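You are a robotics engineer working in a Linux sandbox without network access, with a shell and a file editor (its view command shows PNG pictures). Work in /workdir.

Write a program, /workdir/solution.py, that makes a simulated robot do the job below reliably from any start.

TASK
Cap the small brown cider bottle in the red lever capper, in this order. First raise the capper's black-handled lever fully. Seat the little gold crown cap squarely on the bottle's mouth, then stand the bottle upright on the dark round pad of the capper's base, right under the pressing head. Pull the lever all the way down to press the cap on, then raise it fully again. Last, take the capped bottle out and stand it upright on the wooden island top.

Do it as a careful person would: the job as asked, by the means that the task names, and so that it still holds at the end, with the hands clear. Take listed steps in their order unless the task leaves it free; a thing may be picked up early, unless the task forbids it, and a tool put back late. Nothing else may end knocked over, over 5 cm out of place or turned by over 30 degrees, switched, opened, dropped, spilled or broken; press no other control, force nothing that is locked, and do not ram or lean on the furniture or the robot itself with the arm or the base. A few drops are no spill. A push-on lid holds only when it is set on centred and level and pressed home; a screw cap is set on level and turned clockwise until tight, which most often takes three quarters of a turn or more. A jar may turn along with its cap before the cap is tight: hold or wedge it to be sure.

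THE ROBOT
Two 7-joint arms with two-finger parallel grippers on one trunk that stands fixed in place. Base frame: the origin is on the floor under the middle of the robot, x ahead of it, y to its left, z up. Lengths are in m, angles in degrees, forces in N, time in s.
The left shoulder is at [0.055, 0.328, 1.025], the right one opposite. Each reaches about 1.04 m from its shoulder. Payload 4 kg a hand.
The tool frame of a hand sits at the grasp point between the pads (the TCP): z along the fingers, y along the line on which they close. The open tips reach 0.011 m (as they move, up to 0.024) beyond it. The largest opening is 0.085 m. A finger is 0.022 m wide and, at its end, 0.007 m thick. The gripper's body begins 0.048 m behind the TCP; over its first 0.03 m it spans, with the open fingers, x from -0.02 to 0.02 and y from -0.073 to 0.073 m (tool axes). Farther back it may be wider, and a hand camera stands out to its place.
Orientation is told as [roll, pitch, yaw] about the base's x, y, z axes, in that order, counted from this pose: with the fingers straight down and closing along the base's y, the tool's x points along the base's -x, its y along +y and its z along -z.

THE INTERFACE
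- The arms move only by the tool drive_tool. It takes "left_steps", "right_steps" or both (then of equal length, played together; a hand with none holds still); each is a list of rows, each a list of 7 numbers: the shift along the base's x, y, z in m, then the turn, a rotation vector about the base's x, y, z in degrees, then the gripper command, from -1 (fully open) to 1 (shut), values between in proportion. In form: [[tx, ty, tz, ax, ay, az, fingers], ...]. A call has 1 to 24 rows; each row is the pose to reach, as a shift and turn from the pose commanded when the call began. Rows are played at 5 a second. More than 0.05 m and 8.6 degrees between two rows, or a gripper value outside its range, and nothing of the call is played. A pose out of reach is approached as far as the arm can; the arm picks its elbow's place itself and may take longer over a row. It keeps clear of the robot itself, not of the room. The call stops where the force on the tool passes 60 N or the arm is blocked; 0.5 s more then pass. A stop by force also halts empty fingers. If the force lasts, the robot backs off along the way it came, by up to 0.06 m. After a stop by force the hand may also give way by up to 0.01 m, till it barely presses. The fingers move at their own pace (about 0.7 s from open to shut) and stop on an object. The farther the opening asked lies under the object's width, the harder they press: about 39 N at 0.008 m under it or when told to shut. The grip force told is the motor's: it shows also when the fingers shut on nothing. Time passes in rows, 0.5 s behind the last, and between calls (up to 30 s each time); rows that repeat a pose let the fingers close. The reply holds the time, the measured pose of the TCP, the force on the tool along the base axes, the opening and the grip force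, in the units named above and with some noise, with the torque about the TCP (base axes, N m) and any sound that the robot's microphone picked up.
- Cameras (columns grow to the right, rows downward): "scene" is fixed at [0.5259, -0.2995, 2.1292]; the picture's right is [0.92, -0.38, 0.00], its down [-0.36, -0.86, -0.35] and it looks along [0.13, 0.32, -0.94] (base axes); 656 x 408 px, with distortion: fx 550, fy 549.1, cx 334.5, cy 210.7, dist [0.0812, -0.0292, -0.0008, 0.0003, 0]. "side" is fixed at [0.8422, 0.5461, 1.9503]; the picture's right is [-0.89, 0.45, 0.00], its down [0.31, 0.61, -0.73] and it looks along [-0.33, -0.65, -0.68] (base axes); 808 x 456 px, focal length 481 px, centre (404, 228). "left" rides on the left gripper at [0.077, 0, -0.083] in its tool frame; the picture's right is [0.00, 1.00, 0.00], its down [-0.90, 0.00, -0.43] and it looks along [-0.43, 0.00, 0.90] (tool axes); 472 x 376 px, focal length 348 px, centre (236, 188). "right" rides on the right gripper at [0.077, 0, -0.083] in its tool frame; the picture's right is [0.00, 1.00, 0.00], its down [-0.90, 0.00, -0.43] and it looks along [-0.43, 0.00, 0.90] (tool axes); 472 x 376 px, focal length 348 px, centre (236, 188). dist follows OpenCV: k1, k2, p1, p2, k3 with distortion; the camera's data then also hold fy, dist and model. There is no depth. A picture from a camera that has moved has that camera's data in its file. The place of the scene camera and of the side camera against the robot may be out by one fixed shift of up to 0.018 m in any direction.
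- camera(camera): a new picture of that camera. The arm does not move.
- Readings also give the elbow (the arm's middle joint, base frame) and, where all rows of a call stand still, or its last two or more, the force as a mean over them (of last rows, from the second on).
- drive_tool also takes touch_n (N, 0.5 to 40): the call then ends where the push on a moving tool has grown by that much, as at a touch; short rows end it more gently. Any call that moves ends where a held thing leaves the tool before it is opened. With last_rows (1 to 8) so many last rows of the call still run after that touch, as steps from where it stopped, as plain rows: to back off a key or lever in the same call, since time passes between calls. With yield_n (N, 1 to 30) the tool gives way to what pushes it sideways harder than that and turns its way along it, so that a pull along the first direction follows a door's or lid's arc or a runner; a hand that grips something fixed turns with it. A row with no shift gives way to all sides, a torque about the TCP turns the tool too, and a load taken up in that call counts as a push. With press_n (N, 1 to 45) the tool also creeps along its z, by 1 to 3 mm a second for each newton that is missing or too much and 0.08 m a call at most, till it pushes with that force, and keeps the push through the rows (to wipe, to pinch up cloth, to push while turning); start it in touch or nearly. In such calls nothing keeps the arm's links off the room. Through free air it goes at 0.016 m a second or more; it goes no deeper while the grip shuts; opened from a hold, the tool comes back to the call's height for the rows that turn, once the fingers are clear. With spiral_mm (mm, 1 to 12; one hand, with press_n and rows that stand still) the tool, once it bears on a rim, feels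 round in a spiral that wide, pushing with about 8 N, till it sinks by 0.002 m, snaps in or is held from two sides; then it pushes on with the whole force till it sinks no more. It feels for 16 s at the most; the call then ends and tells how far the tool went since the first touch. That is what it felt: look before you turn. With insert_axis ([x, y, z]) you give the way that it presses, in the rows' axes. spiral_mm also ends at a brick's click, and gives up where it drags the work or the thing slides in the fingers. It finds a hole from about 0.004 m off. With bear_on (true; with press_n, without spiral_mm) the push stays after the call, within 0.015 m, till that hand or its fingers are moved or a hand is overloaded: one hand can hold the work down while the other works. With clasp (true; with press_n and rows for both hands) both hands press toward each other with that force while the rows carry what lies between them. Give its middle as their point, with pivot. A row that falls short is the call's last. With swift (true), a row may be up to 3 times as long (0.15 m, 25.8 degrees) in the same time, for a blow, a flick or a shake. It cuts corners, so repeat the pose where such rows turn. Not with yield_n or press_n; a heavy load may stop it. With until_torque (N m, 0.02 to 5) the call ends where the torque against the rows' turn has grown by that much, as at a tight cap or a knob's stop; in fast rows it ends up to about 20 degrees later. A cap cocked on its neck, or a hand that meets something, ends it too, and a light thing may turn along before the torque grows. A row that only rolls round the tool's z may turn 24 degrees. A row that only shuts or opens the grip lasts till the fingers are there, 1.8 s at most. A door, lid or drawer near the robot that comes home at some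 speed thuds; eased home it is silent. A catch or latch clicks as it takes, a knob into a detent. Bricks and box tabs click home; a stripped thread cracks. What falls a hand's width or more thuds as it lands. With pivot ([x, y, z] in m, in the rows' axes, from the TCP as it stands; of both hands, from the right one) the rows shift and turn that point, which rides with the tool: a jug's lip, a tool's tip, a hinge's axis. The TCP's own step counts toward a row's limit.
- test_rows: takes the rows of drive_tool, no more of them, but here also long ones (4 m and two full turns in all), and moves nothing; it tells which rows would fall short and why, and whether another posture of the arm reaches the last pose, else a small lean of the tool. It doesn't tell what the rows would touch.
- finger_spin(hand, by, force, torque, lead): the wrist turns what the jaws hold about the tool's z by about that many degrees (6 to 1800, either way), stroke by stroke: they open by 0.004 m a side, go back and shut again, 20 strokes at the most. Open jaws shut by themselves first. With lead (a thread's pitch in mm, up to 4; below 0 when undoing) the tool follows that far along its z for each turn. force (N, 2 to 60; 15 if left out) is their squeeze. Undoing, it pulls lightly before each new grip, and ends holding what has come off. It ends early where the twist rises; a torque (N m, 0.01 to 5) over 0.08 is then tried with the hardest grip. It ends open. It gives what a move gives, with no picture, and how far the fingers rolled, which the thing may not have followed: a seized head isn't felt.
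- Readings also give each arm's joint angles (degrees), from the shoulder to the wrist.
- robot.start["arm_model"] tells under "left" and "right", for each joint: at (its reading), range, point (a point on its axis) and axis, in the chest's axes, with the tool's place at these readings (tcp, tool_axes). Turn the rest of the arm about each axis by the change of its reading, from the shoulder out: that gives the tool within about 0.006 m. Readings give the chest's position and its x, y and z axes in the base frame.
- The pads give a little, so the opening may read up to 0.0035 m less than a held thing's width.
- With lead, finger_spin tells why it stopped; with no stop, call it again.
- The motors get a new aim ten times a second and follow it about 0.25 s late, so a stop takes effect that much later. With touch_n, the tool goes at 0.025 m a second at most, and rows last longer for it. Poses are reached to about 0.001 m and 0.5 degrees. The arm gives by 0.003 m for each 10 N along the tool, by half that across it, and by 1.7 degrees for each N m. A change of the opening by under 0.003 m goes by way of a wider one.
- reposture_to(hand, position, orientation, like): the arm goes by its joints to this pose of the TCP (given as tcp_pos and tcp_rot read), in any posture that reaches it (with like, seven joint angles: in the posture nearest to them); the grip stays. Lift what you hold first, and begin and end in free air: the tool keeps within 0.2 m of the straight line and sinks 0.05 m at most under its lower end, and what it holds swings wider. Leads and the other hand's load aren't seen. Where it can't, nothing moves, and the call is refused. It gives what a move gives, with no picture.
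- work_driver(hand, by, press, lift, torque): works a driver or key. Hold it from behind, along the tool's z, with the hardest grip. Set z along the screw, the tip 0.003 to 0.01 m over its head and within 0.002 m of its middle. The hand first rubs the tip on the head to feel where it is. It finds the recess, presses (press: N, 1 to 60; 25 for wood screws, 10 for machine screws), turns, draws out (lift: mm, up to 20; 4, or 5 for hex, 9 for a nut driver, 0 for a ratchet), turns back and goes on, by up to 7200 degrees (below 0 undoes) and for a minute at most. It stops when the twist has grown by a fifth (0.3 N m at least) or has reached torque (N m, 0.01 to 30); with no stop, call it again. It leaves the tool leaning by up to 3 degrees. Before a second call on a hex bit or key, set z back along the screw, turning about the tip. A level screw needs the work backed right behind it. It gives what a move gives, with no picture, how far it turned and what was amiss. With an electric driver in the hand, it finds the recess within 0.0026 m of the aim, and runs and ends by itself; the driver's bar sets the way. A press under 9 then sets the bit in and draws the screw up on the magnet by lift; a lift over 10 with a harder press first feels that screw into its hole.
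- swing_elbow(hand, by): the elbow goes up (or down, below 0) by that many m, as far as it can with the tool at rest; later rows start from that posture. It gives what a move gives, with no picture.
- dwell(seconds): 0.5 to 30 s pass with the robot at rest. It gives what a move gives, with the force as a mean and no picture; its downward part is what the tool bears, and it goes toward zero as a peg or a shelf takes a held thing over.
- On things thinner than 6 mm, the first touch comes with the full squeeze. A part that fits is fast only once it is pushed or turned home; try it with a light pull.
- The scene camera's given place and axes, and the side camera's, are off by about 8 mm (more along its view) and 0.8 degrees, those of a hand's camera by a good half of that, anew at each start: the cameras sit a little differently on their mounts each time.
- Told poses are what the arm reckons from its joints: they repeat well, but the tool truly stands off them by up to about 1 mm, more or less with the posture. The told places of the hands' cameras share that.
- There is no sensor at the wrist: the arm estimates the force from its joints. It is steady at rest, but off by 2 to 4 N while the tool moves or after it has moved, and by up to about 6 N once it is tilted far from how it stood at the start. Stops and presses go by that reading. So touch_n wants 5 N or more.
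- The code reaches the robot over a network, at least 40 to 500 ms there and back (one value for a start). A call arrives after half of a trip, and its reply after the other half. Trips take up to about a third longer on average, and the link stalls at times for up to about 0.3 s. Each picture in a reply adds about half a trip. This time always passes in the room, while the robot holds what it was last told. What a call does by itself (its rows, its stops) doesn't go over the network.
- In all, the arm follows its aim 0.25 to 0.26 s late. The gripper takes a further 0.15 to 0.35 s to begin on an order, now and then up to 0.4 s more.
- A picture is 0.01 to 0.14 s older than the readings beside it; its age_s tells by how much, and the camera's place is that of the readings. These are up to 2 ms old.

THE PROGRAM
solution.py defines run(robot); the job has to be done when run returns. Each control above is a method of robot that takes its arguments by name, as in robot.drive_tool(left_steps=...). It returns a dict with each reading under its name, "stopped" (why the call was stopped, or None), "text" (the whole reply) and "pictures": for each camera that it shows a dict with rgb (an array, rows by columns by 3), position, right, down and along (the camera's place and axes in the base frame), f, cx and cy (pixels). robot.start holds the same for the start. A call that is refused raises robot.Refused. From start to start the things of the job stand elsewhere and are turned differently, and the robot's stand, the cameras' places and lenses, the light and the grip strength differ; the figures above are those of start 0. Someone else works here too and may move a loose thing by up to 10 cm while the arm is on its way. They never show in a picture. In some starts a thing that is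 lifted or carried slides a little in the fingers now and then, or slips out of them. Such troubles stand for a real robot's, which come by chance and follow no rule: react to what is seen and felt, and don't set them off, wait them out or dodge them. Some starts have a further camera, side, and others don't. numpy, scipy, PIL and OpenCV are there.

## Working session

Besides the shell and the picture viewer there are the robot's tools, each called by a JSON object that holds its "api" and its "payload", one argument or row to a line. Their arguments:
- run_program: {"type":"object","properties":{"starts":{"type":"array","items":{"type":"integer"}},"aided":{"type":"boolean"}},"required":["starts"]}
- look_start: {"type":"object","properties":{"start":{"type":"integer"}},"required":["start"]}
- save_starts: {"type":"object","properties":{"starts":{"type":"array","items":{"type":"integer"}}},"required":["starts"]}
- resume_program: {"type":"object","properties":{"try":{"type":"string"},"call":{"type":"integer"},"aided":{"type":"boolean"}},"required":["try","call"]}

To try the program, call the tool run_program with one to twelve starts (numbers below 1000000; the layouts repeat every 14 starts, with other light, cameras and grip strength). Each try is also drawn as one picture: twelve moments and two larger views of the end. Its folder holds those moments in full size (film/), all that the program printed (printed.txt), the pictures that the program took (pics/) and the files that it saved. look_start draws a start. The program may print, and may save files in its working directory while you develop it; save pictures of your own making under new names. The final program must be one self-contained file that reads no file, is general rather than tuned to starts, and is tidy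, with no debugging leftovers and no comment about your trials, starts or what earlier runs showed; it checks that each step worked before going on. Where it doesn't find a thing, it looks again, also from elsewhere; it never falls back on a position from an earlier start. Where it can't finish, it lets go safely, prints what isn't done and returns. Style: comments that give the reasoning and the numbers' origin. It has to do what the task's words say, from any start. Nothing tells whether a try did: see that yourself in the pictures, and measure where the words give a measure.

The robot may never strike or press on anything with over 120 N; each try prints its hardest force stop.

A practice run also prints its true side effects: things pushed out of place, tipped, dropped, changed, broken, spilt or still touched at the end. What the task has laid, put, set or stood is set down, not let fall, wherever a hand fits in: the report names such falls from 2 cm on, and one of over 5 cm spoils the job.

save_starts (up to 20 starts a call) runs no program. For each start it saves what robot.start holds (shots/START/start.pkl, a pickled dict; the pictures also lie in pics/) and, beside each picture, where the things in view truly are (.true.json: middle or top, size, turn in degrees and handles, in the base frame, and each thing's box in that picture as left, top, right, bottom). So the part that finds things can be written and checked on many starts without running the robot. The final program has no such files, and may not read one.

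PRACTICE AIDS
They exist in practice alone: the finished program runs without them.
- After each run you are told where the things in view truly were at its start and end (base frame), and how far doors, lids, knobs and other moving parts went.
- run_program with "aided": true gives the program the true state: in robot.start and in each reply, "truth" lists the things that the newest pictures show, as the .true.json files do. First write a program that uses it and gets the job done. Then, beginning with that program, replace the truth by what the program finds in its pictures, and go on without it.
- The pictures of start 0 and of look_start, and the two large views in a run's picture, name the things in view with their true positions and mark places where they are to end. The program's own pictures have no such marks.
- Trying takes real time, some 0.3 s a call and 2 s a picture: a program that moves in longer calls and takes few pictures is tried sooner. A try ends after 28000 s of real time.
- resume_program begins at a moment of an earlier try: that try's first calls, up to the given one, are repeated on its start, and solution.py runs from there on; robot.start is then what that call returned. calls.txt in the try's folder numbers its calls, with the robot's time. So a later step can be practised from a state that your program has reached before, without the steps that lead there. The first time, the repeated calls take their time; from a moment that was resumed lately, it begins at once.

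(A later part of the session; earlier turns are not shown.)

```bash
cd /workdir && cat build.sh && ls && wc -l sol/*.py && ls -d tries/* 2>/dev/null | tail -5
```

```text
#!/bin/sh
cd /workdir; cat sol/a_head.py sol/b_see.py sol/c_find.py sol/d_arm.py sol/e_job.py > solution.py
[ "$1" = final ] || cat sol/z_dev.py $1 >> solution.py
python -c "import solution" && wc -l solution.py; rm -rf __pycache__
build.sh
dev
log.txt
pics
runs
shots
sol
sol_v1
sol_v2
sol_v3
solution.py
start0
tab.py
  124 sol/a_head.py
  281 sol/b_see.py
  158 sol/c_find.py
   66 sol/core.py
  231 sol/d_arm.py
  636 sol/e_job.py
   57 sol/motion.py
   66 sol/z_dev.py
 1619 total
```

```bash
cd /workdir && cat sol/a_head.py sol/b_see.py
```

```text
"""Cap the cider bottle in the lever capper.

The right hand works the lever and carries the bottle; the left hand handles
the cap and watches.  Everything is measured with the two hand cameras, by
laying the known outline of a thing over the edges in a picture.  Every thing
is looked at again just before it is touched, and once more after each step.

Units are metres, and degrees unless a name or comment says radians.
"""
import cv2
import numpy as np
from scipy.ndimage import gaussian_filter1d
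from scipy.spatial.transform import Rotation

# Shapes, measured from pictures of the things.  Round things are given as
# (height over the foot, radius).
BOTTLE_HEIGHT = 0.240
BOTTLE_RADIUS = 0.0307
BOTTLE_PROFILE = [(0.040, BOTTLE_RADIUS), (0.129, BOTTLE_RADIUS), (0.1904, 0.0135), (0.228, 0.0118)]
BOTTLE_GRIP = 0.085  # about at its centre of mass; it can slide 33 mm before the pads meet its shoulder
LIP_RADIUS, BORE_RADIUS = 0.0136, 0.00865
CAP_RIM, CAP_TOP = (0.0, 0.01595), (0.006, 0.0127)
# The capper is measured from the table under the middle of its pad: "across"
# is the way of the lever's axle, "along" the way that the lowered lever points.
PAD_HEIGHT, PAD_RADIUS = 0.020, 0.0333
PLATE_MIDDLE, PLATE_HALF_LENGTH, PLATE_HALF_WIDTH = 0.0697, 0.189, 0.069
PIVOT_ALONG, PIVOT_HEIGHT = -0.085, 0.300
# The lever is slightly bent: (distance from the pivot, offset to its upper side).
ROD, ROD_RADIUS = [(0.110, -0.0027), (0.198, -0.0054)], 0.0074
HANDLE, HANDLE_RADIUS = [(0.2046, -0.0053), (0.3152, 0.0039)], 0.0115
LEVER_LOWEST, LEVER_HIGHEST = -8.0, 90.0  # its two stops, as angles over the level

# The robot, from its description.
FULL_OPENING = 0.085
DOWNWARD = np.diag([-1.0, 1.0, -1.0])  # tool axes at roll = pitch = yaw = 0
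UP = np.array([0.0, 0.0, 1.0])

# How an edge looks: weights of red, green and blue, for a value that is higher
# inside the outline than outside.  ANY takes a step of any colour.
LIGHT = np.array([1.0, 1.0, 1.0]) / 3
RED = np.array([0.5, -0.5, 0.0])
ANY = np.zeros(3)


class Setback(Exception):
    """A try at a step went wrong; another look and another try may mend it."""


class BadGrip(Setback):
    """The cap is held, but so that it may fall out at any moment."""


class Trouble(Exception):
    """The job can't be finished."""


# ---------------------------------------------------------------- geometry

def unit(vectors):
    return vectors / (np.linalg.norm(vectors, axis=-1, keepdims=True) + 1e-12)


def turn(radians):
    """The rotation matrix of a rotation vector."""
    return Rotation.from_rotvec(radians).as_matrix()


def twist(start_axes, end_axes):
    """The rotation vector, in radians, that turns the one set of axes into the other."""
    return Rotation.from_matrix(end_axes @ start_axes.T).as_rotvec()


def heading(azimuth):
    """The level unit vector(s) that many degrees to the left of the base's x."""
    angle = np.radians(azimuth)
    return np.stack([np.cos(angle), np.sin(angle), np.zeros_like(angle)], axis=-1)


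def azimuth_of(vector):
    return np.degrees(np.arctan2(vector[1], vector[0]))


def level_distance(a, b):
    return np.linalg.norm(np.asarray(a)[..., :2] - np.asarray(b)[..., :2], axis=-1)


def at_height(place, height):
    return np.array([place[0], place[1], height])


def upright(feet):
    """The poses of things that stand at these places without any lean."""
    return np.concatenate([feet, np.zeros(feet.shape[:-1] + (2,))], axis=-1)


def lean_of(pose):
    return np.degrees(np.arctan(np.hypot(pose[3], pose[4])))


def plate_gap(capper, places):
    """How far places lie outside the capper's plate; below 0 they are over it."""
    offsets = places[..., :3] - capper[:3]
    return np.maximum(np.abs(offsets @ heading(capper[3])) - PLATE_HALF_WIDTH,
                      np.abs(offsets @ heading(capper[3] + 90) - PLATE_MIDDLE) - PLATE_HALF_LENGTH)


def grounded(capper, places):
    """The places, brought down to what is under them: the plate or the table."""
    heights = capper[2] + PAD_HEIGHT * (plate_gap(capper, places) < 0)
    return np.concatenate([places[..., :2], heights[..., None]], axis=-1)


def edge_gap(edge, places):
    """How far places lie behind the island's front edge."""
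    return (places[..., :3] - edge[:3]) @ heading(edge[3])


def grid(centre, spans, steps):
    """All parameter vectors within centre +- spans; a span of 0 keeps that one fixed."""
    counts = np.round(np.divide(spans, steps)).astype(int)
    ticks = [np.arange(-count, count + 1) * step for count, step in zip(counts, np.broadcast_to(steps, len(counts)))]
    return centre + np.stack(np.meshgrid(*ticks, indexing="ij"), axis=-1).reshape(-1, len(counts))


# ---------------------------------------------------------------- outlines
# An outline function takes a stack of parameter vectors and the place of the
# eye.  It returns a list of edges (points, shade), which run anticlockwise
# round the thing as the eye sees it.  The bottle and the cap have the
# parameters x, y, z of the foot and the lean toward x and y in radians; the
# capper has x, y, z of the table under its pad, its yaw and the lever's angle.

def straight(start, end, count, shade):
    shares = (np.arange(count)[:, None] + 0.5) / count
    return start[..., None, :] + shares * (end - start)[..., None, :], shade


class RoundThing:
    """The edges that a body of revolution shows to an eye."""

    def __init__(self, foot, axis, eye):
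        self.foot, self.axis = foot[..., None, :], unit(axis)[..., None, :]
        self.eye_height = np.sum((eye - self.foot) * self.axis, axis=-1, keepdims=True)
        outward = eye - self.foot - self.eye_height * self.axis
        self.eye_distance = np.linalg.norm(outward, axis=-1, keepdims=True) + 1e-9
        self.front = outward / self.eye_distance
        self.side = np.cross(self.axis, self.front)

    @classmethod
    def standing(cls, pose, eye):
        lean = np.concatenate([pose[..., 3:5], np.ones_like(pose[..., :1])], axis=-1)
        return cls(pose[..., :3], lean, eye)

    def points(self, height, radius, angle):
        return self.foot + height * self.axis + radius * (np.cos(angle) * self.front + np.sin(angle) * self.side)

    def limb(self, low, high):
        """The angle from the front, in radians, at which the cone between two circles turns out of sight."""
        taper = (high[1] - low[1]) / (high[0] - low[0])
        return np.arccos(np.clip((low[1] + taper * (self.eye_height - low[0])) / self.eye_distance, -1, 1))

    def circle(self, height, radius, count, shade, half_angle=np.pi):
        return self.points(height, radius, half_angle * (2 * np.arange(count)[:, None] + 1 - count) / count), shade

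    def flanks(self, low, high, count, shade):
        angle = self.limb(low, high)
        rising = np.linspace(low, high, count + 2)[1:-1]
        return [(self.points(rising[:, :1], rising[:, 1:], angle), shade),
                (self.points(rising[::-1, :1], rising[::-1, 1:], -angle), shade)]


def finger_outline(mount, eye):
    """The fully open fingers in tool axes, as seen by a camera that sits off by a shift and a rotation vector.

    Each finger has a light strip on the side toward the camera, and a dark pad.
    Their corners were measured from pictures, with the stated opening as the scale.
    """
    edges = []
    for side in (-1, 1):
        for start, end, count, shade in (
                ((11.0, 44.0, -25.4), (11.0, 44.0, 6.8), 16, -side * LIGHT),  # the strip's inner edge (mm)
                ((11.0, 49.1, -25.4), (11.0, 49.1, 6.8), 14, ANY),            # its outer edge
                ((11.0, 43.5, 7.83), (11.0, 48.1, 7.83), 8, ANY),             # its tip
                ((11.0, 45.0, -26.4), (11.0, 48.1, -26.4), 8, ANY),           # its rear end
                ((7.0, 42.5, 10.9), (-6.0, 42.5, 10.9), 8, ANY),              # the pad's front
                ((-10.94, 42.6, -24.4), (-10.94, 42.6, 0.8), 10, ANY)):       # the pad's far edge
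            scale = np.array([1, side, 1]) / 1000
            edges.append(straight(start * scale, end * scale, count, shade))
    # Moving the camera looks the same as moving the fingers the other way.
    rotation = turn(mount[..., 3:])
    return [((points - eye - mount[..., None, :3]) @ rotation + eye, shade) for points, shade in edges]


def front_edge_outline(edge, eye):
    """The island's front edge, from a point on it and its yaw: light wood behind, dark drawers before it."""
    along = 0.35 * heading(edge[..., 3] + 90)
    return [straight(edge[..., :3] + along, edge[..., :3] - along, 40, LIGHT)]


def pad_outline(capper, eye):
    return [RoundThing(capper[..., :3], UP, eye).circle(PAD_HEIGHT, PAD_RADIUS, 24, -RED)]


def pad_rim_outline(capper, eye):
    """The near half of the pad's rim, which shows round the foot of a bottle on it."""
    return [RoundThing(capper[..., :3], UP, eye).circle(PAD_HEIGHT, PAD_RADIUS, 24, -RED, 1.7)]


def plate_outline(capper, eye):
    middle = capper[..., :3] + PLATE_MIDDLE * heading(capper[..., 3] + 90)
    edges = pad_outline(capper, eye)
    sizes = (PLATE_HALF_WIDTH, PLATE_HALF_LENGTH)
    for quarter in range(4):
        outward = heading(capper[..., 3] + 90 * quarter)
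        out, half = sizes[quarter % 2], sizes[1 - quarter % 2] - 0.008  # less the rounded corners
        # A far side ends at its bevelled top edge, 16 mm up.  A near side turns
        # from red to brown at 12 mm, where it begins to mirror the table.
        near = np.sum((eye - middle) * outward, axis=-1, keepdims=True) > out
        side = middle + out * outward + np.where(near, 0.012, 0.016) * UP
        along = half * np.cross(UP, outward)
        edges.append(straight(side - along, side + along, 8 if quarter % 2 else 18, RED))
    return edges


def lever_frame(capper, angle):
    """The pivot, the way of the lever at that angle, and the way of its upper side."""
    along = heading(capper[..., 3] + 90)
    angle = np.radians(angle)[..., None]
    pivot = capper[..., :3] + PIVOT_ALONG * along + PIVOT_HEIGHT * UP
    return pivot, np.cos(angle) * along + np.sin(angle) * UP, np.cos(angle) * UP - np.sin(angle) * along


def lever_outline(capper, eye):
    pivot, outward, upper = lever_frame(capper, capper[..., 4])
    edges = []
    for ends, radius, shade in ((ROD, ROD_RADIUS, RED), (HANDLE, HANDLE_RADIUS, -LIGHT)):
        root, tip = (pivot + distance * outward + offset * upper for distance, offset in ends)
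        length = ends[1][0] - ends[0][0]
        part = RoundThing(root, tip - root, eye)
        edges += part.flanks((0, radius), (length, radius), 14, shade)
    # The handle's two ends tell how far along it the eye is.
    return edges + [part.circle(height, radius, 6, ANY, 0.7) for height in (0, length)]


def bottle_outline(pose, eye):
    bottle = RoundThing.standing(pose, eye)
    sections = zip(BOTTLE_PROFILE, BOTTLE_PROFILE[1:], (10, 12, 6))
    return [edge for low, high, count in sections for edge in bottle.flanks(low, high, count, -LIGHT)]


def mouth_outline(pose, eye):
    bottle = RoundThing.standing(pose, eye)
    return [bottle.circle(BOTTLE_HEIGHT, BORE_RADIUS, 32, -LIGHT), bottle.circle(BOTTLE_HEIGHT, LIP_RADIUS, 24, ANY)]


def cap_outline(pose, eye):
    cap = RoundThing.standing(pose, eye)
    return [cap.circle(*CAP_RIM, 24, ANY, cap.limb(CAP_RIM, CAP_TOP)), cap.circle(*CAP_TOP, 24, ANY)]


def confined(outline, pose, ways):
    """The outline of a thing that can leave `pose` only in certain ways.  Its parameters say how far in each."""
    return lambda amounts, eye: outline(pose + amounts @ ways, eye)


# ---------------------------------------------------------------- pictures

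def sample(image, pixels):
    """The image's values at any array of pixel places (cv2.remap wants them as a block)."""
    flat = pixels.astype(np.float32).reshape(-1, 2)
    block = np.resize(flat, (-(-len(flat) // 1024), 1024, 2))
    values = cv2.remap(image, block, None, cv2.INTER_LINEAR, borderMode=cv2.BORDER_REPLICATE)
    return values.reshape(block.size // 2, -1)[:len(flat)].reshape(pixels.shape[:-1] + image.shape[2:])


class View:
    """A picture with the place and axes (right, down, along) of its camera.  `free` marks the pixels that count."""

    def __init__(self, picture, place, axes):
        self.rgb = picture["rgb"].astype(np.float32)
        self.focal = picture["f"]
        self.centre = np.array([picture["cx"], picture["cy"]]) - 0.5  # a pixel's middle has a whole number here
        self.place, self.axes = place, axes
        self.free = np.pad(np.ones(np.subtract(self.rgb.shape[:2], 4), np.float32), 2)

    def pixels(self, points):
        local = (points - self.place) @ self.axes
        return self.centre + self.focal * local[..., :2] / np.maximum(local[..., 2:], 1e-3)

    def pixel_size(self, outline, pose):
        """The width that a pixel covers at the outline's nearest point."""
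        points = np.vstack([points for points, _ in outline(pose, self.place)])
        return np.linalg.norm(points - self.place, axis=-1).min() / self.focal

    def spots(self, height, step):
        """The points of a level plane that lie under a grid of pixels, as far as an arm could reach."""
        rows, columns = np.nonzero(self.free[::step, ::step])
        slopes = (step * np.column_stack([columns, rows]) - self.centre) / self.focal
        rays = np.column_stack([slopes, np.ones(len(rows))]) @ self.axes.T
        rays = rays[rays[:, 2] < -0.05]
        points = self.place + rays * (height - self.place[2]) / rays[:, 2:]
        return points[(points[:, 0] > 0.35) & (points[:, 0] < 1.05) & (np.abs(points[:, 1]) < 0.8)]

    def hide(self, corners):
        """Leave out the part of the picture that a convex body covers."""
        cv2.fillConvexPoly(self.free, cv2.convexHull(self.pixels(corners).astype(np.int32)), 0)

    def hide_round(self, pose, circles):
        """The same for a round thing, given by some of its circles, with a margin of 2 mm."""
        thing = RoundThing.standing(pose, self.place)
        self.hide(np.vstack([thing.circle(height, radius + 0.002, 24, ANY)[0] for height, radius in circles]))

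    def hide_bottle(self, pose):
        self.hide_round(pose, [(0, BOTTLE_RADIUS), BOTTLE_PROFILE[1], (BOTTLE_HEIGHT + CAP_TOP[0], CAP_RIM[1])])

    def colours(self, points):
        """Red, green and blue at these points, each as an array."""
        return np.moveaxis(sample(self.rgb, self.pixels(points)), -1, 0)

    def shows(self, points):
        return sample(self.free, self.pixels(points)) > 0.99

    def trace(self, outline, candidates):
        """The outline's points as pixels, their inward normals, their shades, and which of them are in sight."""
        edges = outline(candidates, self.place)
        lines = [self.pixels(points) for points, _ in edges]
        pixels = np.concatenate(lines, axis=-2)
        tangents = unit(np.concatenate([np.gradient(line, axis=-2) for line in lines], axis=-2))
        shades = np.concatenate([np.tile(shade, (points.shape[-2], 1)) for points, shade in edges])
        return pixels, tangents[..., ::-1] * [1, -1], shades, sample(self.free, pixels) > 0.99

    def merits(self, outline, candidates, blur):
        """For each candidate, the share of its outline that runs along edges of the right shade.

        The logarithm of the brightness makes this independent of the light; the
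        15 grey levels added keep the grain in dark parts from counting.  Slopes
        along the outline count against it, so that clutter earns nothing.
        """
        smooth = cv2.GaussianBlur(np.log(self.rgb + 15), (0, 0), blur)
        slopes = [cv2.Sobel(smooth, -1, *order) * (blur / 8) for order in ((1, 0), (0, 1))]
        merits = []
        for part in np.array_split(candidates, 1 + len(candidates) // 2000):
            pixels, normals, shades, shown = self.trace(outline, part)
            du, dv = (sample(slope, pixels) for slope in slopes)
            across = shaded(du * normals[..., :1] + dv * normals[..., 1:], shades)
            along = shaded(du * normals[..., 1:] - dv * normals[..., :1], shades)
            # A step of a tenth in brightness gives a slope of about 0.04.
            merits.append(np.mean(np.tanh((across - np.abs(along)) / 0.04) * shown, axis=1))
        return np.concatenate(merits)

    def nearest_edges(self, pixels, normals, shades, reach):
        """How many pixels along each normal the best edge within reach lies, and whether there is one."""
        steps = np.arange(-reach - 3, reach + 3.01, 0.5)
        lines = pixels + steps[:, None, None] * normals
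        profiles = sum(sample(self.rgb, lines + side * normals[:, ::-1] * [-1, 1]) for side in (-1, 0, 1)) / 3
        strength = shaded(2 * gaussian_filter1d(profiles, 1.6, axis=0, order=1), shades)
        before, here, after, steps = strength[:-2], strength[1:-1], strength[2:], steps[1:-1, None]
        # 2.5 grey levels a pixel is well over the cameras' grain.
        peaks = (here >= before) & (here > after) & (here > 2.5) & (np.abs(steps) <= reach)
        best = np.argmax(peaks * here * np.exp(-0.5 * (steps / reach) ** 2), axis=0), np.arange(len(pixels))
        curve = np.minimum(before[best] - 2 * here[best] + after[best], -1e-6)
        return steps[best[0], 0] + 0.25 * np.clip((before[best] - after[best]) / curve, -1, 1), peaks[best]


def shaded(slopes, shades):
    """Colour slopes as one number each: weighted by the shade, or their size for ANY."""
    return np.where(shades.any(axis=1), np.sum(slopes * shades, axis=-1), np.sqrt(np.mean(slopes ** 2, axis=-1)))


def best_places(view, outline, candidates, blur, count=1, apart=0.03):
    """The best candidates, at most `count` and with their places that far apart."""
    merits = view.merits(outline, candidates, blur)
    chosen = []
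    while len(chosen) < count and len(candidates):
        chosen.append(candidates[merits.argmax()])
        others = level_distance(candidates, chosen[-1]) > apart
        candidates, merits = candidates[others], merits[others]
    return chosen


def fit(view, outline, guess, spreads, reach, slack):
    """Pull an outline onto the edges within `reach` pixels (robust least squares).

    `spreads` say how far each parameter may be from the guess; 0 fixes it.
    Returns the parameters and their support: the share of the outline in sight
    that lies on an edge, to a pixel or to the `slack` (m) that its shape may be
    off by.  Less than 40 % in sight lowers the support.
    """
    guess, spreads = np.array(guess, float), np.array(spreads, float)
    nudges = 1e-3 * np.vstack([np.zeros(len(guess)), np.diag(spreads)])
    change = np.zeros(len(guess))  # counted in spreads
    for reach in np.geomspace(reach, 1.5, 8):
        pixels, normals, shades, shown = view.trace(outline, guess + change * spreads + nudges)
        offsets, found = view.nearest_edges(pixels[0], normals[0], shades, reach)
        rates = np.sum((pixels[1:] - pixels[0]) * normals[0], axis=-1) / 1e-3
        # Edges are good to 0.3 pixels; as the reach shrinks, far ones count less and less.
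        weighted = rates * (found & shown[0]) / (0.3 ** 2 * (1 + (offsets / (0.15 * reach ** 2)) ** 2))
        change += np.linalg.solve(np.eye(len(guess)) + weighted @ rates.T, weighted @ offsets - change)
    result = guess + change * spreads
    tolerance = max(1, slack / view.pixel_size(outline, result))
    pixels, normals, shades, shown = view.trace(outline, result)
    offsets, found = view.nearest_edges(pixels, normals, shades, tolerance + 0.5)
    on_edge = found & shown & (np.abs(offsets) < tolerance)
    return result, on_edge.sum() / max(shown.sum(), 0.4 * len(shown))
```

```bash
cd /workdir && cat sol/c_find.py sol/d_arm.py
```

```text
# ---------------------------------------------------------------- finding things
# Each finder returns what it measured, or None.  A coarse search gives guesses,
# and a fit sharpens them.  A thing in plain sight gets a support of 0.7 to 1 and
# a chance likeness about 0.4; the least that is accepted lies between the two.
# "find" searches widely, "check" only near where the thing should be.

def best_fit(view, outline, guesses, spreads, reach=5, least=0.6, slack=0.0):
    fits = [fit(view, outline, guess, spreads, reach, slack) for guess in guesses]
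    result, support = max(fits, key=lambda pair: pair[1], default=(None, 0))
    return result if support >= least else None


def nearby(view, outline, expected, span):
    """The best guess, in steps of two pixels, for a thing within `span` of where it is expected."""
    step = 2 * view.pixel_size(outline, expected)
    return best_places(view, outline, grid(expected, [span, span, 0, 0, 0], step), 1.5)


def find_mount(view):
    """How the camera truly sits on the hand, from a view (in tool axes) of the open fingers."""
    mount = np.zeros(6)
    # The told place is off by about 5 mm each way; more than three times that is searched.
    for span, step, blur in ((0.018, 0.0015, 3), (0.002, 0.0005, 1.5)):
        mount, = best_places(view, finger_outline, grid(mount, [span] * 3 + [0] * 3, step), blur)
    return best_fit(view, finger_outline, [mount], [0.006] * 6, least=0.75)


def find_capper(view, table=None):
    """First the dark pad on red, then the plate round it.  The plate's known size gives the table's height."""
    heights = np.arange(0.74, 0.99, 0.04) if table is None else [table]  # any kitchen worktop
    pads = np.vstack([view.spots(height + PAD_HEIGHT, 3) for height in heights]) - PAD_HEIGHT * UP
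    guesses = []
    for pad in best_places(view, pad_outline, upright(pads), 2.5, count=3, apart=0.1):
        ray = pad[:3] + PAD_HEIGHT * UP - view.place
        rises = np.arange(-0.06, 0.061, 0.01) if table is None else [0.0]
        plates = [[*(pad[:3] + rise * ray / ray[2]), yaw, 0] for rise in rises for yaw in range(-180, 180, 2)]
        guesses += best_places(view, plate_outline, np.array(plates), 3)
    return best_fit(view, plate_outline, guesses, [0.01, 0.01, 0.02 if table is None else 0, 3, 0])


def check_capper(view, capper):
    guesses = nearby(view, plate_outline, capper, 0.009)
    return best_fit(view, plate_outline, guesses, [0.003, 0.003, 0, 0.5, 0], least=0.7)


def check_pad_rim(view, capper):
    guesses = nearby(view, pad_rim_outline, capper, 0.015)
    return best_fit(view, pad_rim_outline, guesses, [0.003, 0.003, 0, 0, 0], slack=0.0006)


def find_lever(view, capper):
    """The capper with its lever's angle.  The lever also shows a small shift of the capper along its length.

    Its underside mirrors the table, so from afar only three of its four flanks are sharp.
    """
    level = np.r_[capper[:4], 0]
    ways = np.array([np.r_[heading(capper[3] + 90), 0, 0], [0, 0, 0, 0, 1]])
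    outline = confined(lever_outline, level, ways)
    angles = np.arange(LEVER_LOWEST - 3, LEVER_HIGHEST + 3, 0.25)
    guesses = best_places(view, outline, np.column_stack([np.zeros(len(angles)), angles]), 1.5)
    found = best_fit(view, outline, guesses, [0.002, 2], reach=8, least=0.45, slack=0.002)
    return None if found is None else level + found @ ways


def find_front_edge(view, table):
    """Anywhere from 0.3 to 0.8 m ahead of the robot, and up to 20 degrees askew."""
    edges = grid(np.array([0.55, view.place[1] / 2, table, 0]), [0.25, 0, 0, 20], [0.004, 1, 1, 1])
    guesses = best_places(view, front_edge_outline, edges, 3)
    return best_fit(view, front_edge_outline, guesses, [0.01, 0, 0, 2], least=0.5)


def find_bottle(view, capper):
    feet = grounded(capper, view.spots(capper[2] + BOTTLE_HEIGHT / 2, 3))
    guesses = best_places(view, bottle_outline, upright(feet), 2.5, count=4)
    return best_fit(view, bottle_outline, guesses, [0.01, 0.01, 0, 0, 0])


def check_bottle(view, bottle):
    """Glass mirrors the room near its rim, so the search lands some pixels inside; the long reach mends that.

    The height is fitted too, since the table's is only known to 5 mm.  The pale
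    label can cost a third of the support, while one flank alone gives a half.
    """
    guesses = [bottle] + nearby(view, bottle_outline, bottle, 0.012)
    return best_fit(view, bottle_outline, guesses, [0.005, 0.005, 0.0015, 0, 0], reach=10, least=0.55, slack=0.0006)


def find_tilt(view, bottle, forward):
    """How a held bottle has tipped forward about its grip, as a change of its pose; flat pads allow no other tilt.

    Its place is fitted too, but from afar that is unsure by 15 mm.
    """
    ways = np.vstack([np.r_[-BOTTLE_GRIP * forward, forward[:2]], np.eye(5)[:3]])
    outline = confined(bottle_outline, bottle, ways)
    candidates = grid(np.zeros(4), [0.25, 0.009, 0.009, 0.012], [0.025, 0.003, 0.003, 0.004])
    guesses = [np.zeros(4)] + best_places(view, outline, candidates, 1.5)
    found = best_fit(view, outline, guesses, [0.1, 0.004, 0.004, 0.004], reach=4, least=0.62)
    return None if found is None else found[0] * ways[0]


def find_slide(view, bottle, forward):
    """How a held bottle has slid along itself, as a change of its pose.

    The hand's own camera sees that by the width of the tapered shoulder: mostly
    to 2 mm, but mirrored light on the rim can make it seem up to 15 mm more.
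    """
    sideways = np.cross(UP, forward)
    ways = np.array([np.r_[bottle[3:], 1, 0, 0], np.r_[sideways, 0, 0], np.r_[-BOTTLE_GRIP * sideways, sideways[:2]]])
    guesses = [[rise, 0, 0] for rise in sorted(np.arange(-0.04, 0.02, 0.008), key=abs)]
    outline = confined(bottle_outline, bottle, ways)
    found = best_fit(view, outline, guesses, [0.01, 0.001, 0.01], reach=10, least=0.45, slack=0.0006)
    return None if found is None else found[0] * ways[0]


def check_mouth(view, bottle):
    guesses = nearby(view, mouth_outline, bottle, 0.015)
    return best_fit(view, mouth_outline, guesses, [0.003, 0.003, 0.002, 0, 0], reach=3)


def cap_coloured(view, poses):
    """Whether the top of a cap at each pose is gold, or white where it mirrors a lamp: not red, blue or black."""
    red, green, blue = view.colours(RoundThing.standing(poses, view.place).circle(CAP_TOP[0], 0.007, 8, ANY)[0])
    return np.all((green > 0.65 * red) & (red > 0.9 * blue) & (red > 0.3 * np.median(view.rgb[..., 0])), axis=-1)


def find_cap(view, capper, wanted, least):
    """A cap on the table or the plate, at one of the places that `wanted` picks."""
    poses = upright(grounded(capper, view.spots(capper[2], 2)))
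    guesses = best_places(view, cap_outline, poses[wanted(poses) & cap_coloured(view, poses)], 0.7, count=3)
    return best_fit(view, cap_outline, guesses, [0.003, 0.003, 0, 0, 0], reach=2, least=least)


def check_cap(view, cap, span=0.012, play=0.001):
    """`span` is how unsure its place is, and `play` its height."""
    guesses = nearby(view, cap_outline, cap, span)
    found = best_fit(view, cap_outline, guesses, [0.003, 0.003, play, 0.1, 0.1], reach=3)
    return found if found is not None and cap_coloured(view, found) else None


def check_held_cap(view, cap):
    """It can slide and roll in the fingers.

    From above, a lean of 10 degrees shifts its top by only 1 mm against its rim, and
    a level outline half fits that too.  So the fit also starts from such a lean each way.
    """
    guess, = nearby(view, cap_outline, cap, 0.008)
    leans = np.radians(10) * np.eye(5)[3:]
    guesses = [guess, *(guess + leans), *(guess - leans)]
    return best_fit(view, cap_outline, guesses, [0.003, 0.003, 0.002, 0.1, 0.1], least=0.55)


def is_bare(view, spot):
    """Whether the table has no edge within 5 cm of a spot.  Grain and glare make steps of under a fifth per cm."""
    points = grid(spot, [0.05, 0.05, 0], 0.01).reshape(11, 11, 3)
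    shades = np.log(view.colours(points) + 15)
    return view.shows(points).all() and all(np.abs(np.diff(shades, axis=axis)).max() < 0.3 for axis in (1, 2))


# ---------------------------------------------------------------- the arms

def tool_axes(azimuth, dip):
    """The fingers point that way and that far under the level; they close sideways, with the camera on top."""
    cos, sin = np.cos(np.radians(dip)), np.sin(np.radians(dip))
    x, z = sin * heading(azimuth) + cos * UP, cos * heading(azimuth) - sin * UP
    return np.column_stack([x, np.cross(z, x), z])


def tip_reach(opening):
    """The fingertips swing forward from 11 to 24 mm beyond the TCP as they close."""
    return 0.024 - 0.013 * (opening / FULL_OPENING) ** 2


class Arm:
    """One arm with its camera.  Rows count from the commanded pose, so that is kept as the aim."""

    def __init__(self, robot, side):
        self.robot, self.side = robot, side
        self.shoulder = np.array([0.055, 0.328 if side == "left" else -0.328, 1.025])
        self.read(robot.start)
        self.aim, self.aim_axes = self.place, self.axes
        self.opening = FULL_OPENING
        self.calibrated = False
        self.load = None  # the foot and the axis of the held thing, in tool axes
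        told = robot.start["pictures"][side]
        self.eye = (told["position"] - self.place) @ self.axes
        self.eye_axes = self.axes.T @ np.column_stack([told["right"], told["down"], told["along"]])

    def read(self, reply):
        self.place = np.array(reply[self.side + "_tcp_pos"])
        self.axes = Rotation.from_euler("xyz", reply[self.side + "_tcp_rot"], degrees=True).as_matrix() @ DOWNWARD
        self.width = reply[self.side + "_width"]
        self.thud = "thud" in str(reply.get("heard"))

    def reaches(self, poses):
        """By the arm's model the wrist, 0.31 m behind the TCP, can be 0.27 to 0.70 m from the shoulder."""
        return all(0.28 < np.linalg.norm(place - 0.31 * axes[:, 2] - self.shoulder) < 0.685 for place, axes in poses)

    def reposture(self, pose, like):
        place, axes = pose
        angles = Rotation.from_matrix(axes @ DOWNWARD.T).as_euler("xyz", degrees=True)
        reply = self.robot.reposture_to(hand=self.side, position=place.tolist(), orientation=angles.tolist(), like=like)
        self.read(reply)
        self.aim, self.aim_axes = pose

    def follow(self, poses, step=0.04, swing=7.0):
        """Go through the poses on straight lines.  Returns False if the arm was stopped or fell short.

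        The robot takes 24 rows a call, with at most 0.05 m and 8.6 degrees between them.
        """
        poses = in_steps([(self.aim, self.aim_axes)] + poses, step, swing)
        fingers = 1 - 2 * self.opening / FULL_OPENING
        for first in range(0, len(poses), 24):
            part = poses[first:first + 24]
            rows = [np.r_[place - self.aim, np.degrees(twist(self.aim_axes, axes)), fingers] for place, axes in part]
            reply = self.robot.drive_tool(**{self.side + "_steps": np.array(rows).tolist()})
            self.read(reply)
            if reply["stopped"] or any("out of reach" in key for key in reply):
                self.aim, self.aim_axes = self.place, self.axes
                return False
            self.aim, self.aim_axes = part[-1]
        return True

    def shift(self, by, step=0.04):
        return self.follow([(self.aim + by, self.aim_axes)], step)

    def move(self, *poses, step=0.04, swing=7.0):
        """A move through free air, where the tool arrives within about 1 mm."""
        if not self.follow(list(poses), step, swing) or np.linalg.norm(self.place - self.aim) > 0.005:
            raise Setback(f"the {self.side} hand was stopped on its way")
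        if self.thud:
            raise Setback("something has fallen")

    def grip(self, opening):
        """Rows that repeat the pose give the fingers time."""
        self.opening = opening
        self.follow([(self.aim, self.aim_axes)] * 2)

    def touch_down(self, height, doubt):
        """Sink till something bears the hand, within `doubt` of that height, and stay there without pushing.

        The force reading is off by several newtons, but a hand that lags 1.8 mm
        behind its aim is surely borne, and then pushes with about 5 N.
        """
        if self.aim[2] > height + doubt:
            self.follow([(at_height(self.aim, height + doubt), self.aim_axes)], step=0.005)
        while self.place[2] - self.aim[2] < 0.0018:
            if self.aim[2] < height - doubt - 0.003 or not self.shift(-0.003 * UP):
                raise Setback(f"the {self.side} hand felt nothing under it")
        self.follow([(at_height(self.aim, self.place[2]), self.aim_axes)])

    def picture(self):
        return self.robot.camera(camera=self.side)["pictures"][self.side]

    def calibrate(self):
        """Correct the camera's told place and axes by the look of the fingers, whose places are known."""
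        mount = find_mount(View(self.picture(), self.eye, self.eye_axes))
        if mount is not None:
            self.eye, self.eye_axes = self.eye + mount[:3], turn(mount[3:]) @ self.eye_axes
            self.calibrated = True
        return mount

    def look(self):
        view = View(self.picture(), self.place + self.axes @ self.eye, self.axes @ self.eye_axes)
        # The fingers are left out; this is their section, from the inner corner of the tip.
        half, tip = self.width / 2, tip_reach(self.width)
        section = [(-0.001, 0.001), (0.009, 0.001), (0.03, -0.04), (0.06, -0.06), (-0.001, -0.06)]
        for side in (-1, 1):
            corners = np.array([(x, side * (half + y), tip + z) for x in (-0.012, 0.012) for y, z in section])
            view.hide(self.place + corners @ self.axes.T)
        return view

    def hold(self, pose):
        """Note that the thing with this pose now rides with the tool."""
        self.load = np.array([pose[:3] - self.place, [pose[3], pose[4], 1]]) @ self.axes

    def load_pose(self):
        foot, axis = self.load @ self.axes.T
        return np.r_[self.place + foot, axis[:2] / axis[2]]

    def pose_for_load(self, foot, axes):
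        """The tool's pose, with about these axes, that has the load stand upright at `foot`."""
        axes = turn(np.cross(unit(axes @ self.load[1]), UP)) @ axes
        return foot - axes @ self.load[0], axes


def in_steps(poses, step, swing):
    """The way through the poses, without the first, in steps of at most `step` m and `swing` degrees."""
    steps = []
    for (start, start_axes), (end, end_axes) in zip(poses, poses[1:]):
        shift, rotation = end - start, twist(start_axes, end_axes)
        count = int(np.ceil(max(1, np.linalg.norm(shift) / step, np.degrees(np.linalg.norm(rotation)) / swing)))
        shares = np.arange(1, count + 1) / count
        steps += [(start + share * shift, turn(share * rotation) @ start_axes) for share in shares]
    return steps


# ---------------------------------------------------------------- grips and room for them
# For judging room, the hand and the things are filled with balls (x, y, z, radius).

def hand_balls(opening):
    """In tool axes, from the robot's description and from pictures of the hand."""
    finger, tip = opening / 2 + 0.004, tip_reach(opening)
    return np.array(
        [(0, 0, z, 0.046) for z in np.arange(-0.33, -0.1, 0.03)]                        # wrist and gripper
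        + [(0, y, -0.063, 0.027) for y in (-0.046, 0, 0.046)]                           # knuckles
        + [(0, y, -0.025, 0.016) for y in (-finger - 0.006, finger + 0.006)]            # fingers
        + [(x, y, tip - 0.006, 0.006) for x in (-0.005, 0.005) for y in (-finger, finger)]
        + [(0.077, 0, -0.095, 0.026)]                                                   # camera
        + [(0.058, y, -0.155, 0.022) for y in (-0.028, 0, 0.028)])                      # the bar behind it


def row_of_balls(start, end, radius):
    count = 2 + int(np.linalg.norm(end - start) / radius)
    return np.column_stack([np.linspace(start, end, count), np.full(count, radius)])


def bottle_balls(bottle):
    """Blown up by 8 mm, since it tips over so easily."""
    foot, shoulder, top = (bottle[:3] + height * UP for height in (0, 0.135, BOTTLE_HEIGHT - 0.01))
    return np.vstack([row_of_balls(foot, shoulder, BOTTLE_RADIUS + 0.008),
                      row_of_balls(shoulder, top, CAP_RIM[1] + 0.008)])


def capper_balls(capper):
    """The column, the lever and the pressing head, which hangs 85 mm out and 50 mm deep under the lever."""
    pivot, outward, upper = lever_frame(capper, capper[4])
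    head = pivot + 0.085 * outward
    return np.vstack([row_of_balls(pivot - PIVOT_HEIGHT * UP, pivot, 0.022),
                      row_of_balls(pivot, pivot + 0.32 * outward, 0.018),
                      row_of_balls(head, head - 0.035 * upper, 0.028)])


def plate_balls(capper):
    """The rim of the plate, which is 20 mm high."""
    corners = [capper[:3] + 0.01 * UP + across * (PLATE_HALF_WIDTH - 0.01) * heading(capper[3])
               + (PLATE_MIDDLE + along * (PLATE_HALF_LENGTH - 0.01)) * heading(capper[3] + 90)
               for across, along in ((1, 1), (1, -1), (-1, -1), (-1, 1), (1, 1))]
    return np.vstack([row_of_balls(start, end, 0.01) for start, end in zip(corners, corners[1:])])


def room(poses, opening, obstacles):
    """The least gap between the hand, on its way through the poses, and the obstacles."""
    hand = hand_balls(opening)
    middles = np.array([place + hand[:, :3] @ axes.T for place, axes in poses[:1] + in_steps(poses, 0.01, 3)])
    gaps = np.linalg.norm(middles[:, :, None] - obstacles[:, :3], axis=-1) - hand[:, 3:] - obstacles[:, 3]
    return gaps.min()


def lever_grip(capper, angle, back=0.003):
    """The hand lies round the middle of the handle, a finger over and one under it, and turns with the lever.

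    It comes 28 degrees aslant, from the side of the pivot, which keeps the wrist
    within reach over the whole swing.  The handle is bent up by 6 degrees.
    """
    pivot, outward, _ = lever_frame(capper, angle)
    _, handle, _ = lever_frame(capper, angle + 6)
    cos, sin = np.cos(np.radians(28)), np.sin(np.radians(28))
    x, z = cos * handle - sin * heading(capper[3]), cos * heading(capper[3]) + sin * handle
    return pivot + 0.25 * outward - back * z, np.column_stack([x, np.cross(z, x), z])


def lever_angle_at(capper, place):
    pivot, along, _ = lever_frame(capper, 0.0)
    return np.degrees(np.arctan2(place[2] - pivot[2], (place - pivot) @ along))


def cap_way(cap, azimuth, dip, clear):
    """The way down to the cap: in from the height `clear`, two stops for a look, and the grip.

    The cap is only 6 mm high, so the lower corner of the tips, at (-10, 21.5) mm
    in tool axes, goes down to its foot.  The middle of the wedge of pad that
    then lies beside the cap is a little ahead of that corner.
    """
    axes, slope = tool_axes(azimuth, dip), np.tan(np.radians(dip))
    grip = cap[:3] - axes @ [-0.010, 0, 0.0215] - 0.00175 * (slope - 1 / slope) * heading(azimuth)
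    stops = [at_height(grip, min(grip[2] + rise, clear)) for rise in (0.15, 0.05)]
    entry = at_height(grip - 0.6 * (clear - stops[0][2]) * heading(azimuth), clear)
    return [(place, axes) for place in (entry, *stops, grip)]


def bottle_way(bottle, azimuth):
    """The way to the bottle from the side: three stops for a look, the first over its height, and the grip.

    A dip of 8 degrees lifts the wrist clear of the table.
    """
    stops = ((0.16, 0.34), (0.115, 0.205), (0.07, BOTTLE_GRIP), (0.004, BOTTLE_GRIP))
    return [(bottle[:3] - back * heading(azimuth) + rise * UP, tool_axes(azimuth, 8)) for back, rise in stops]
```

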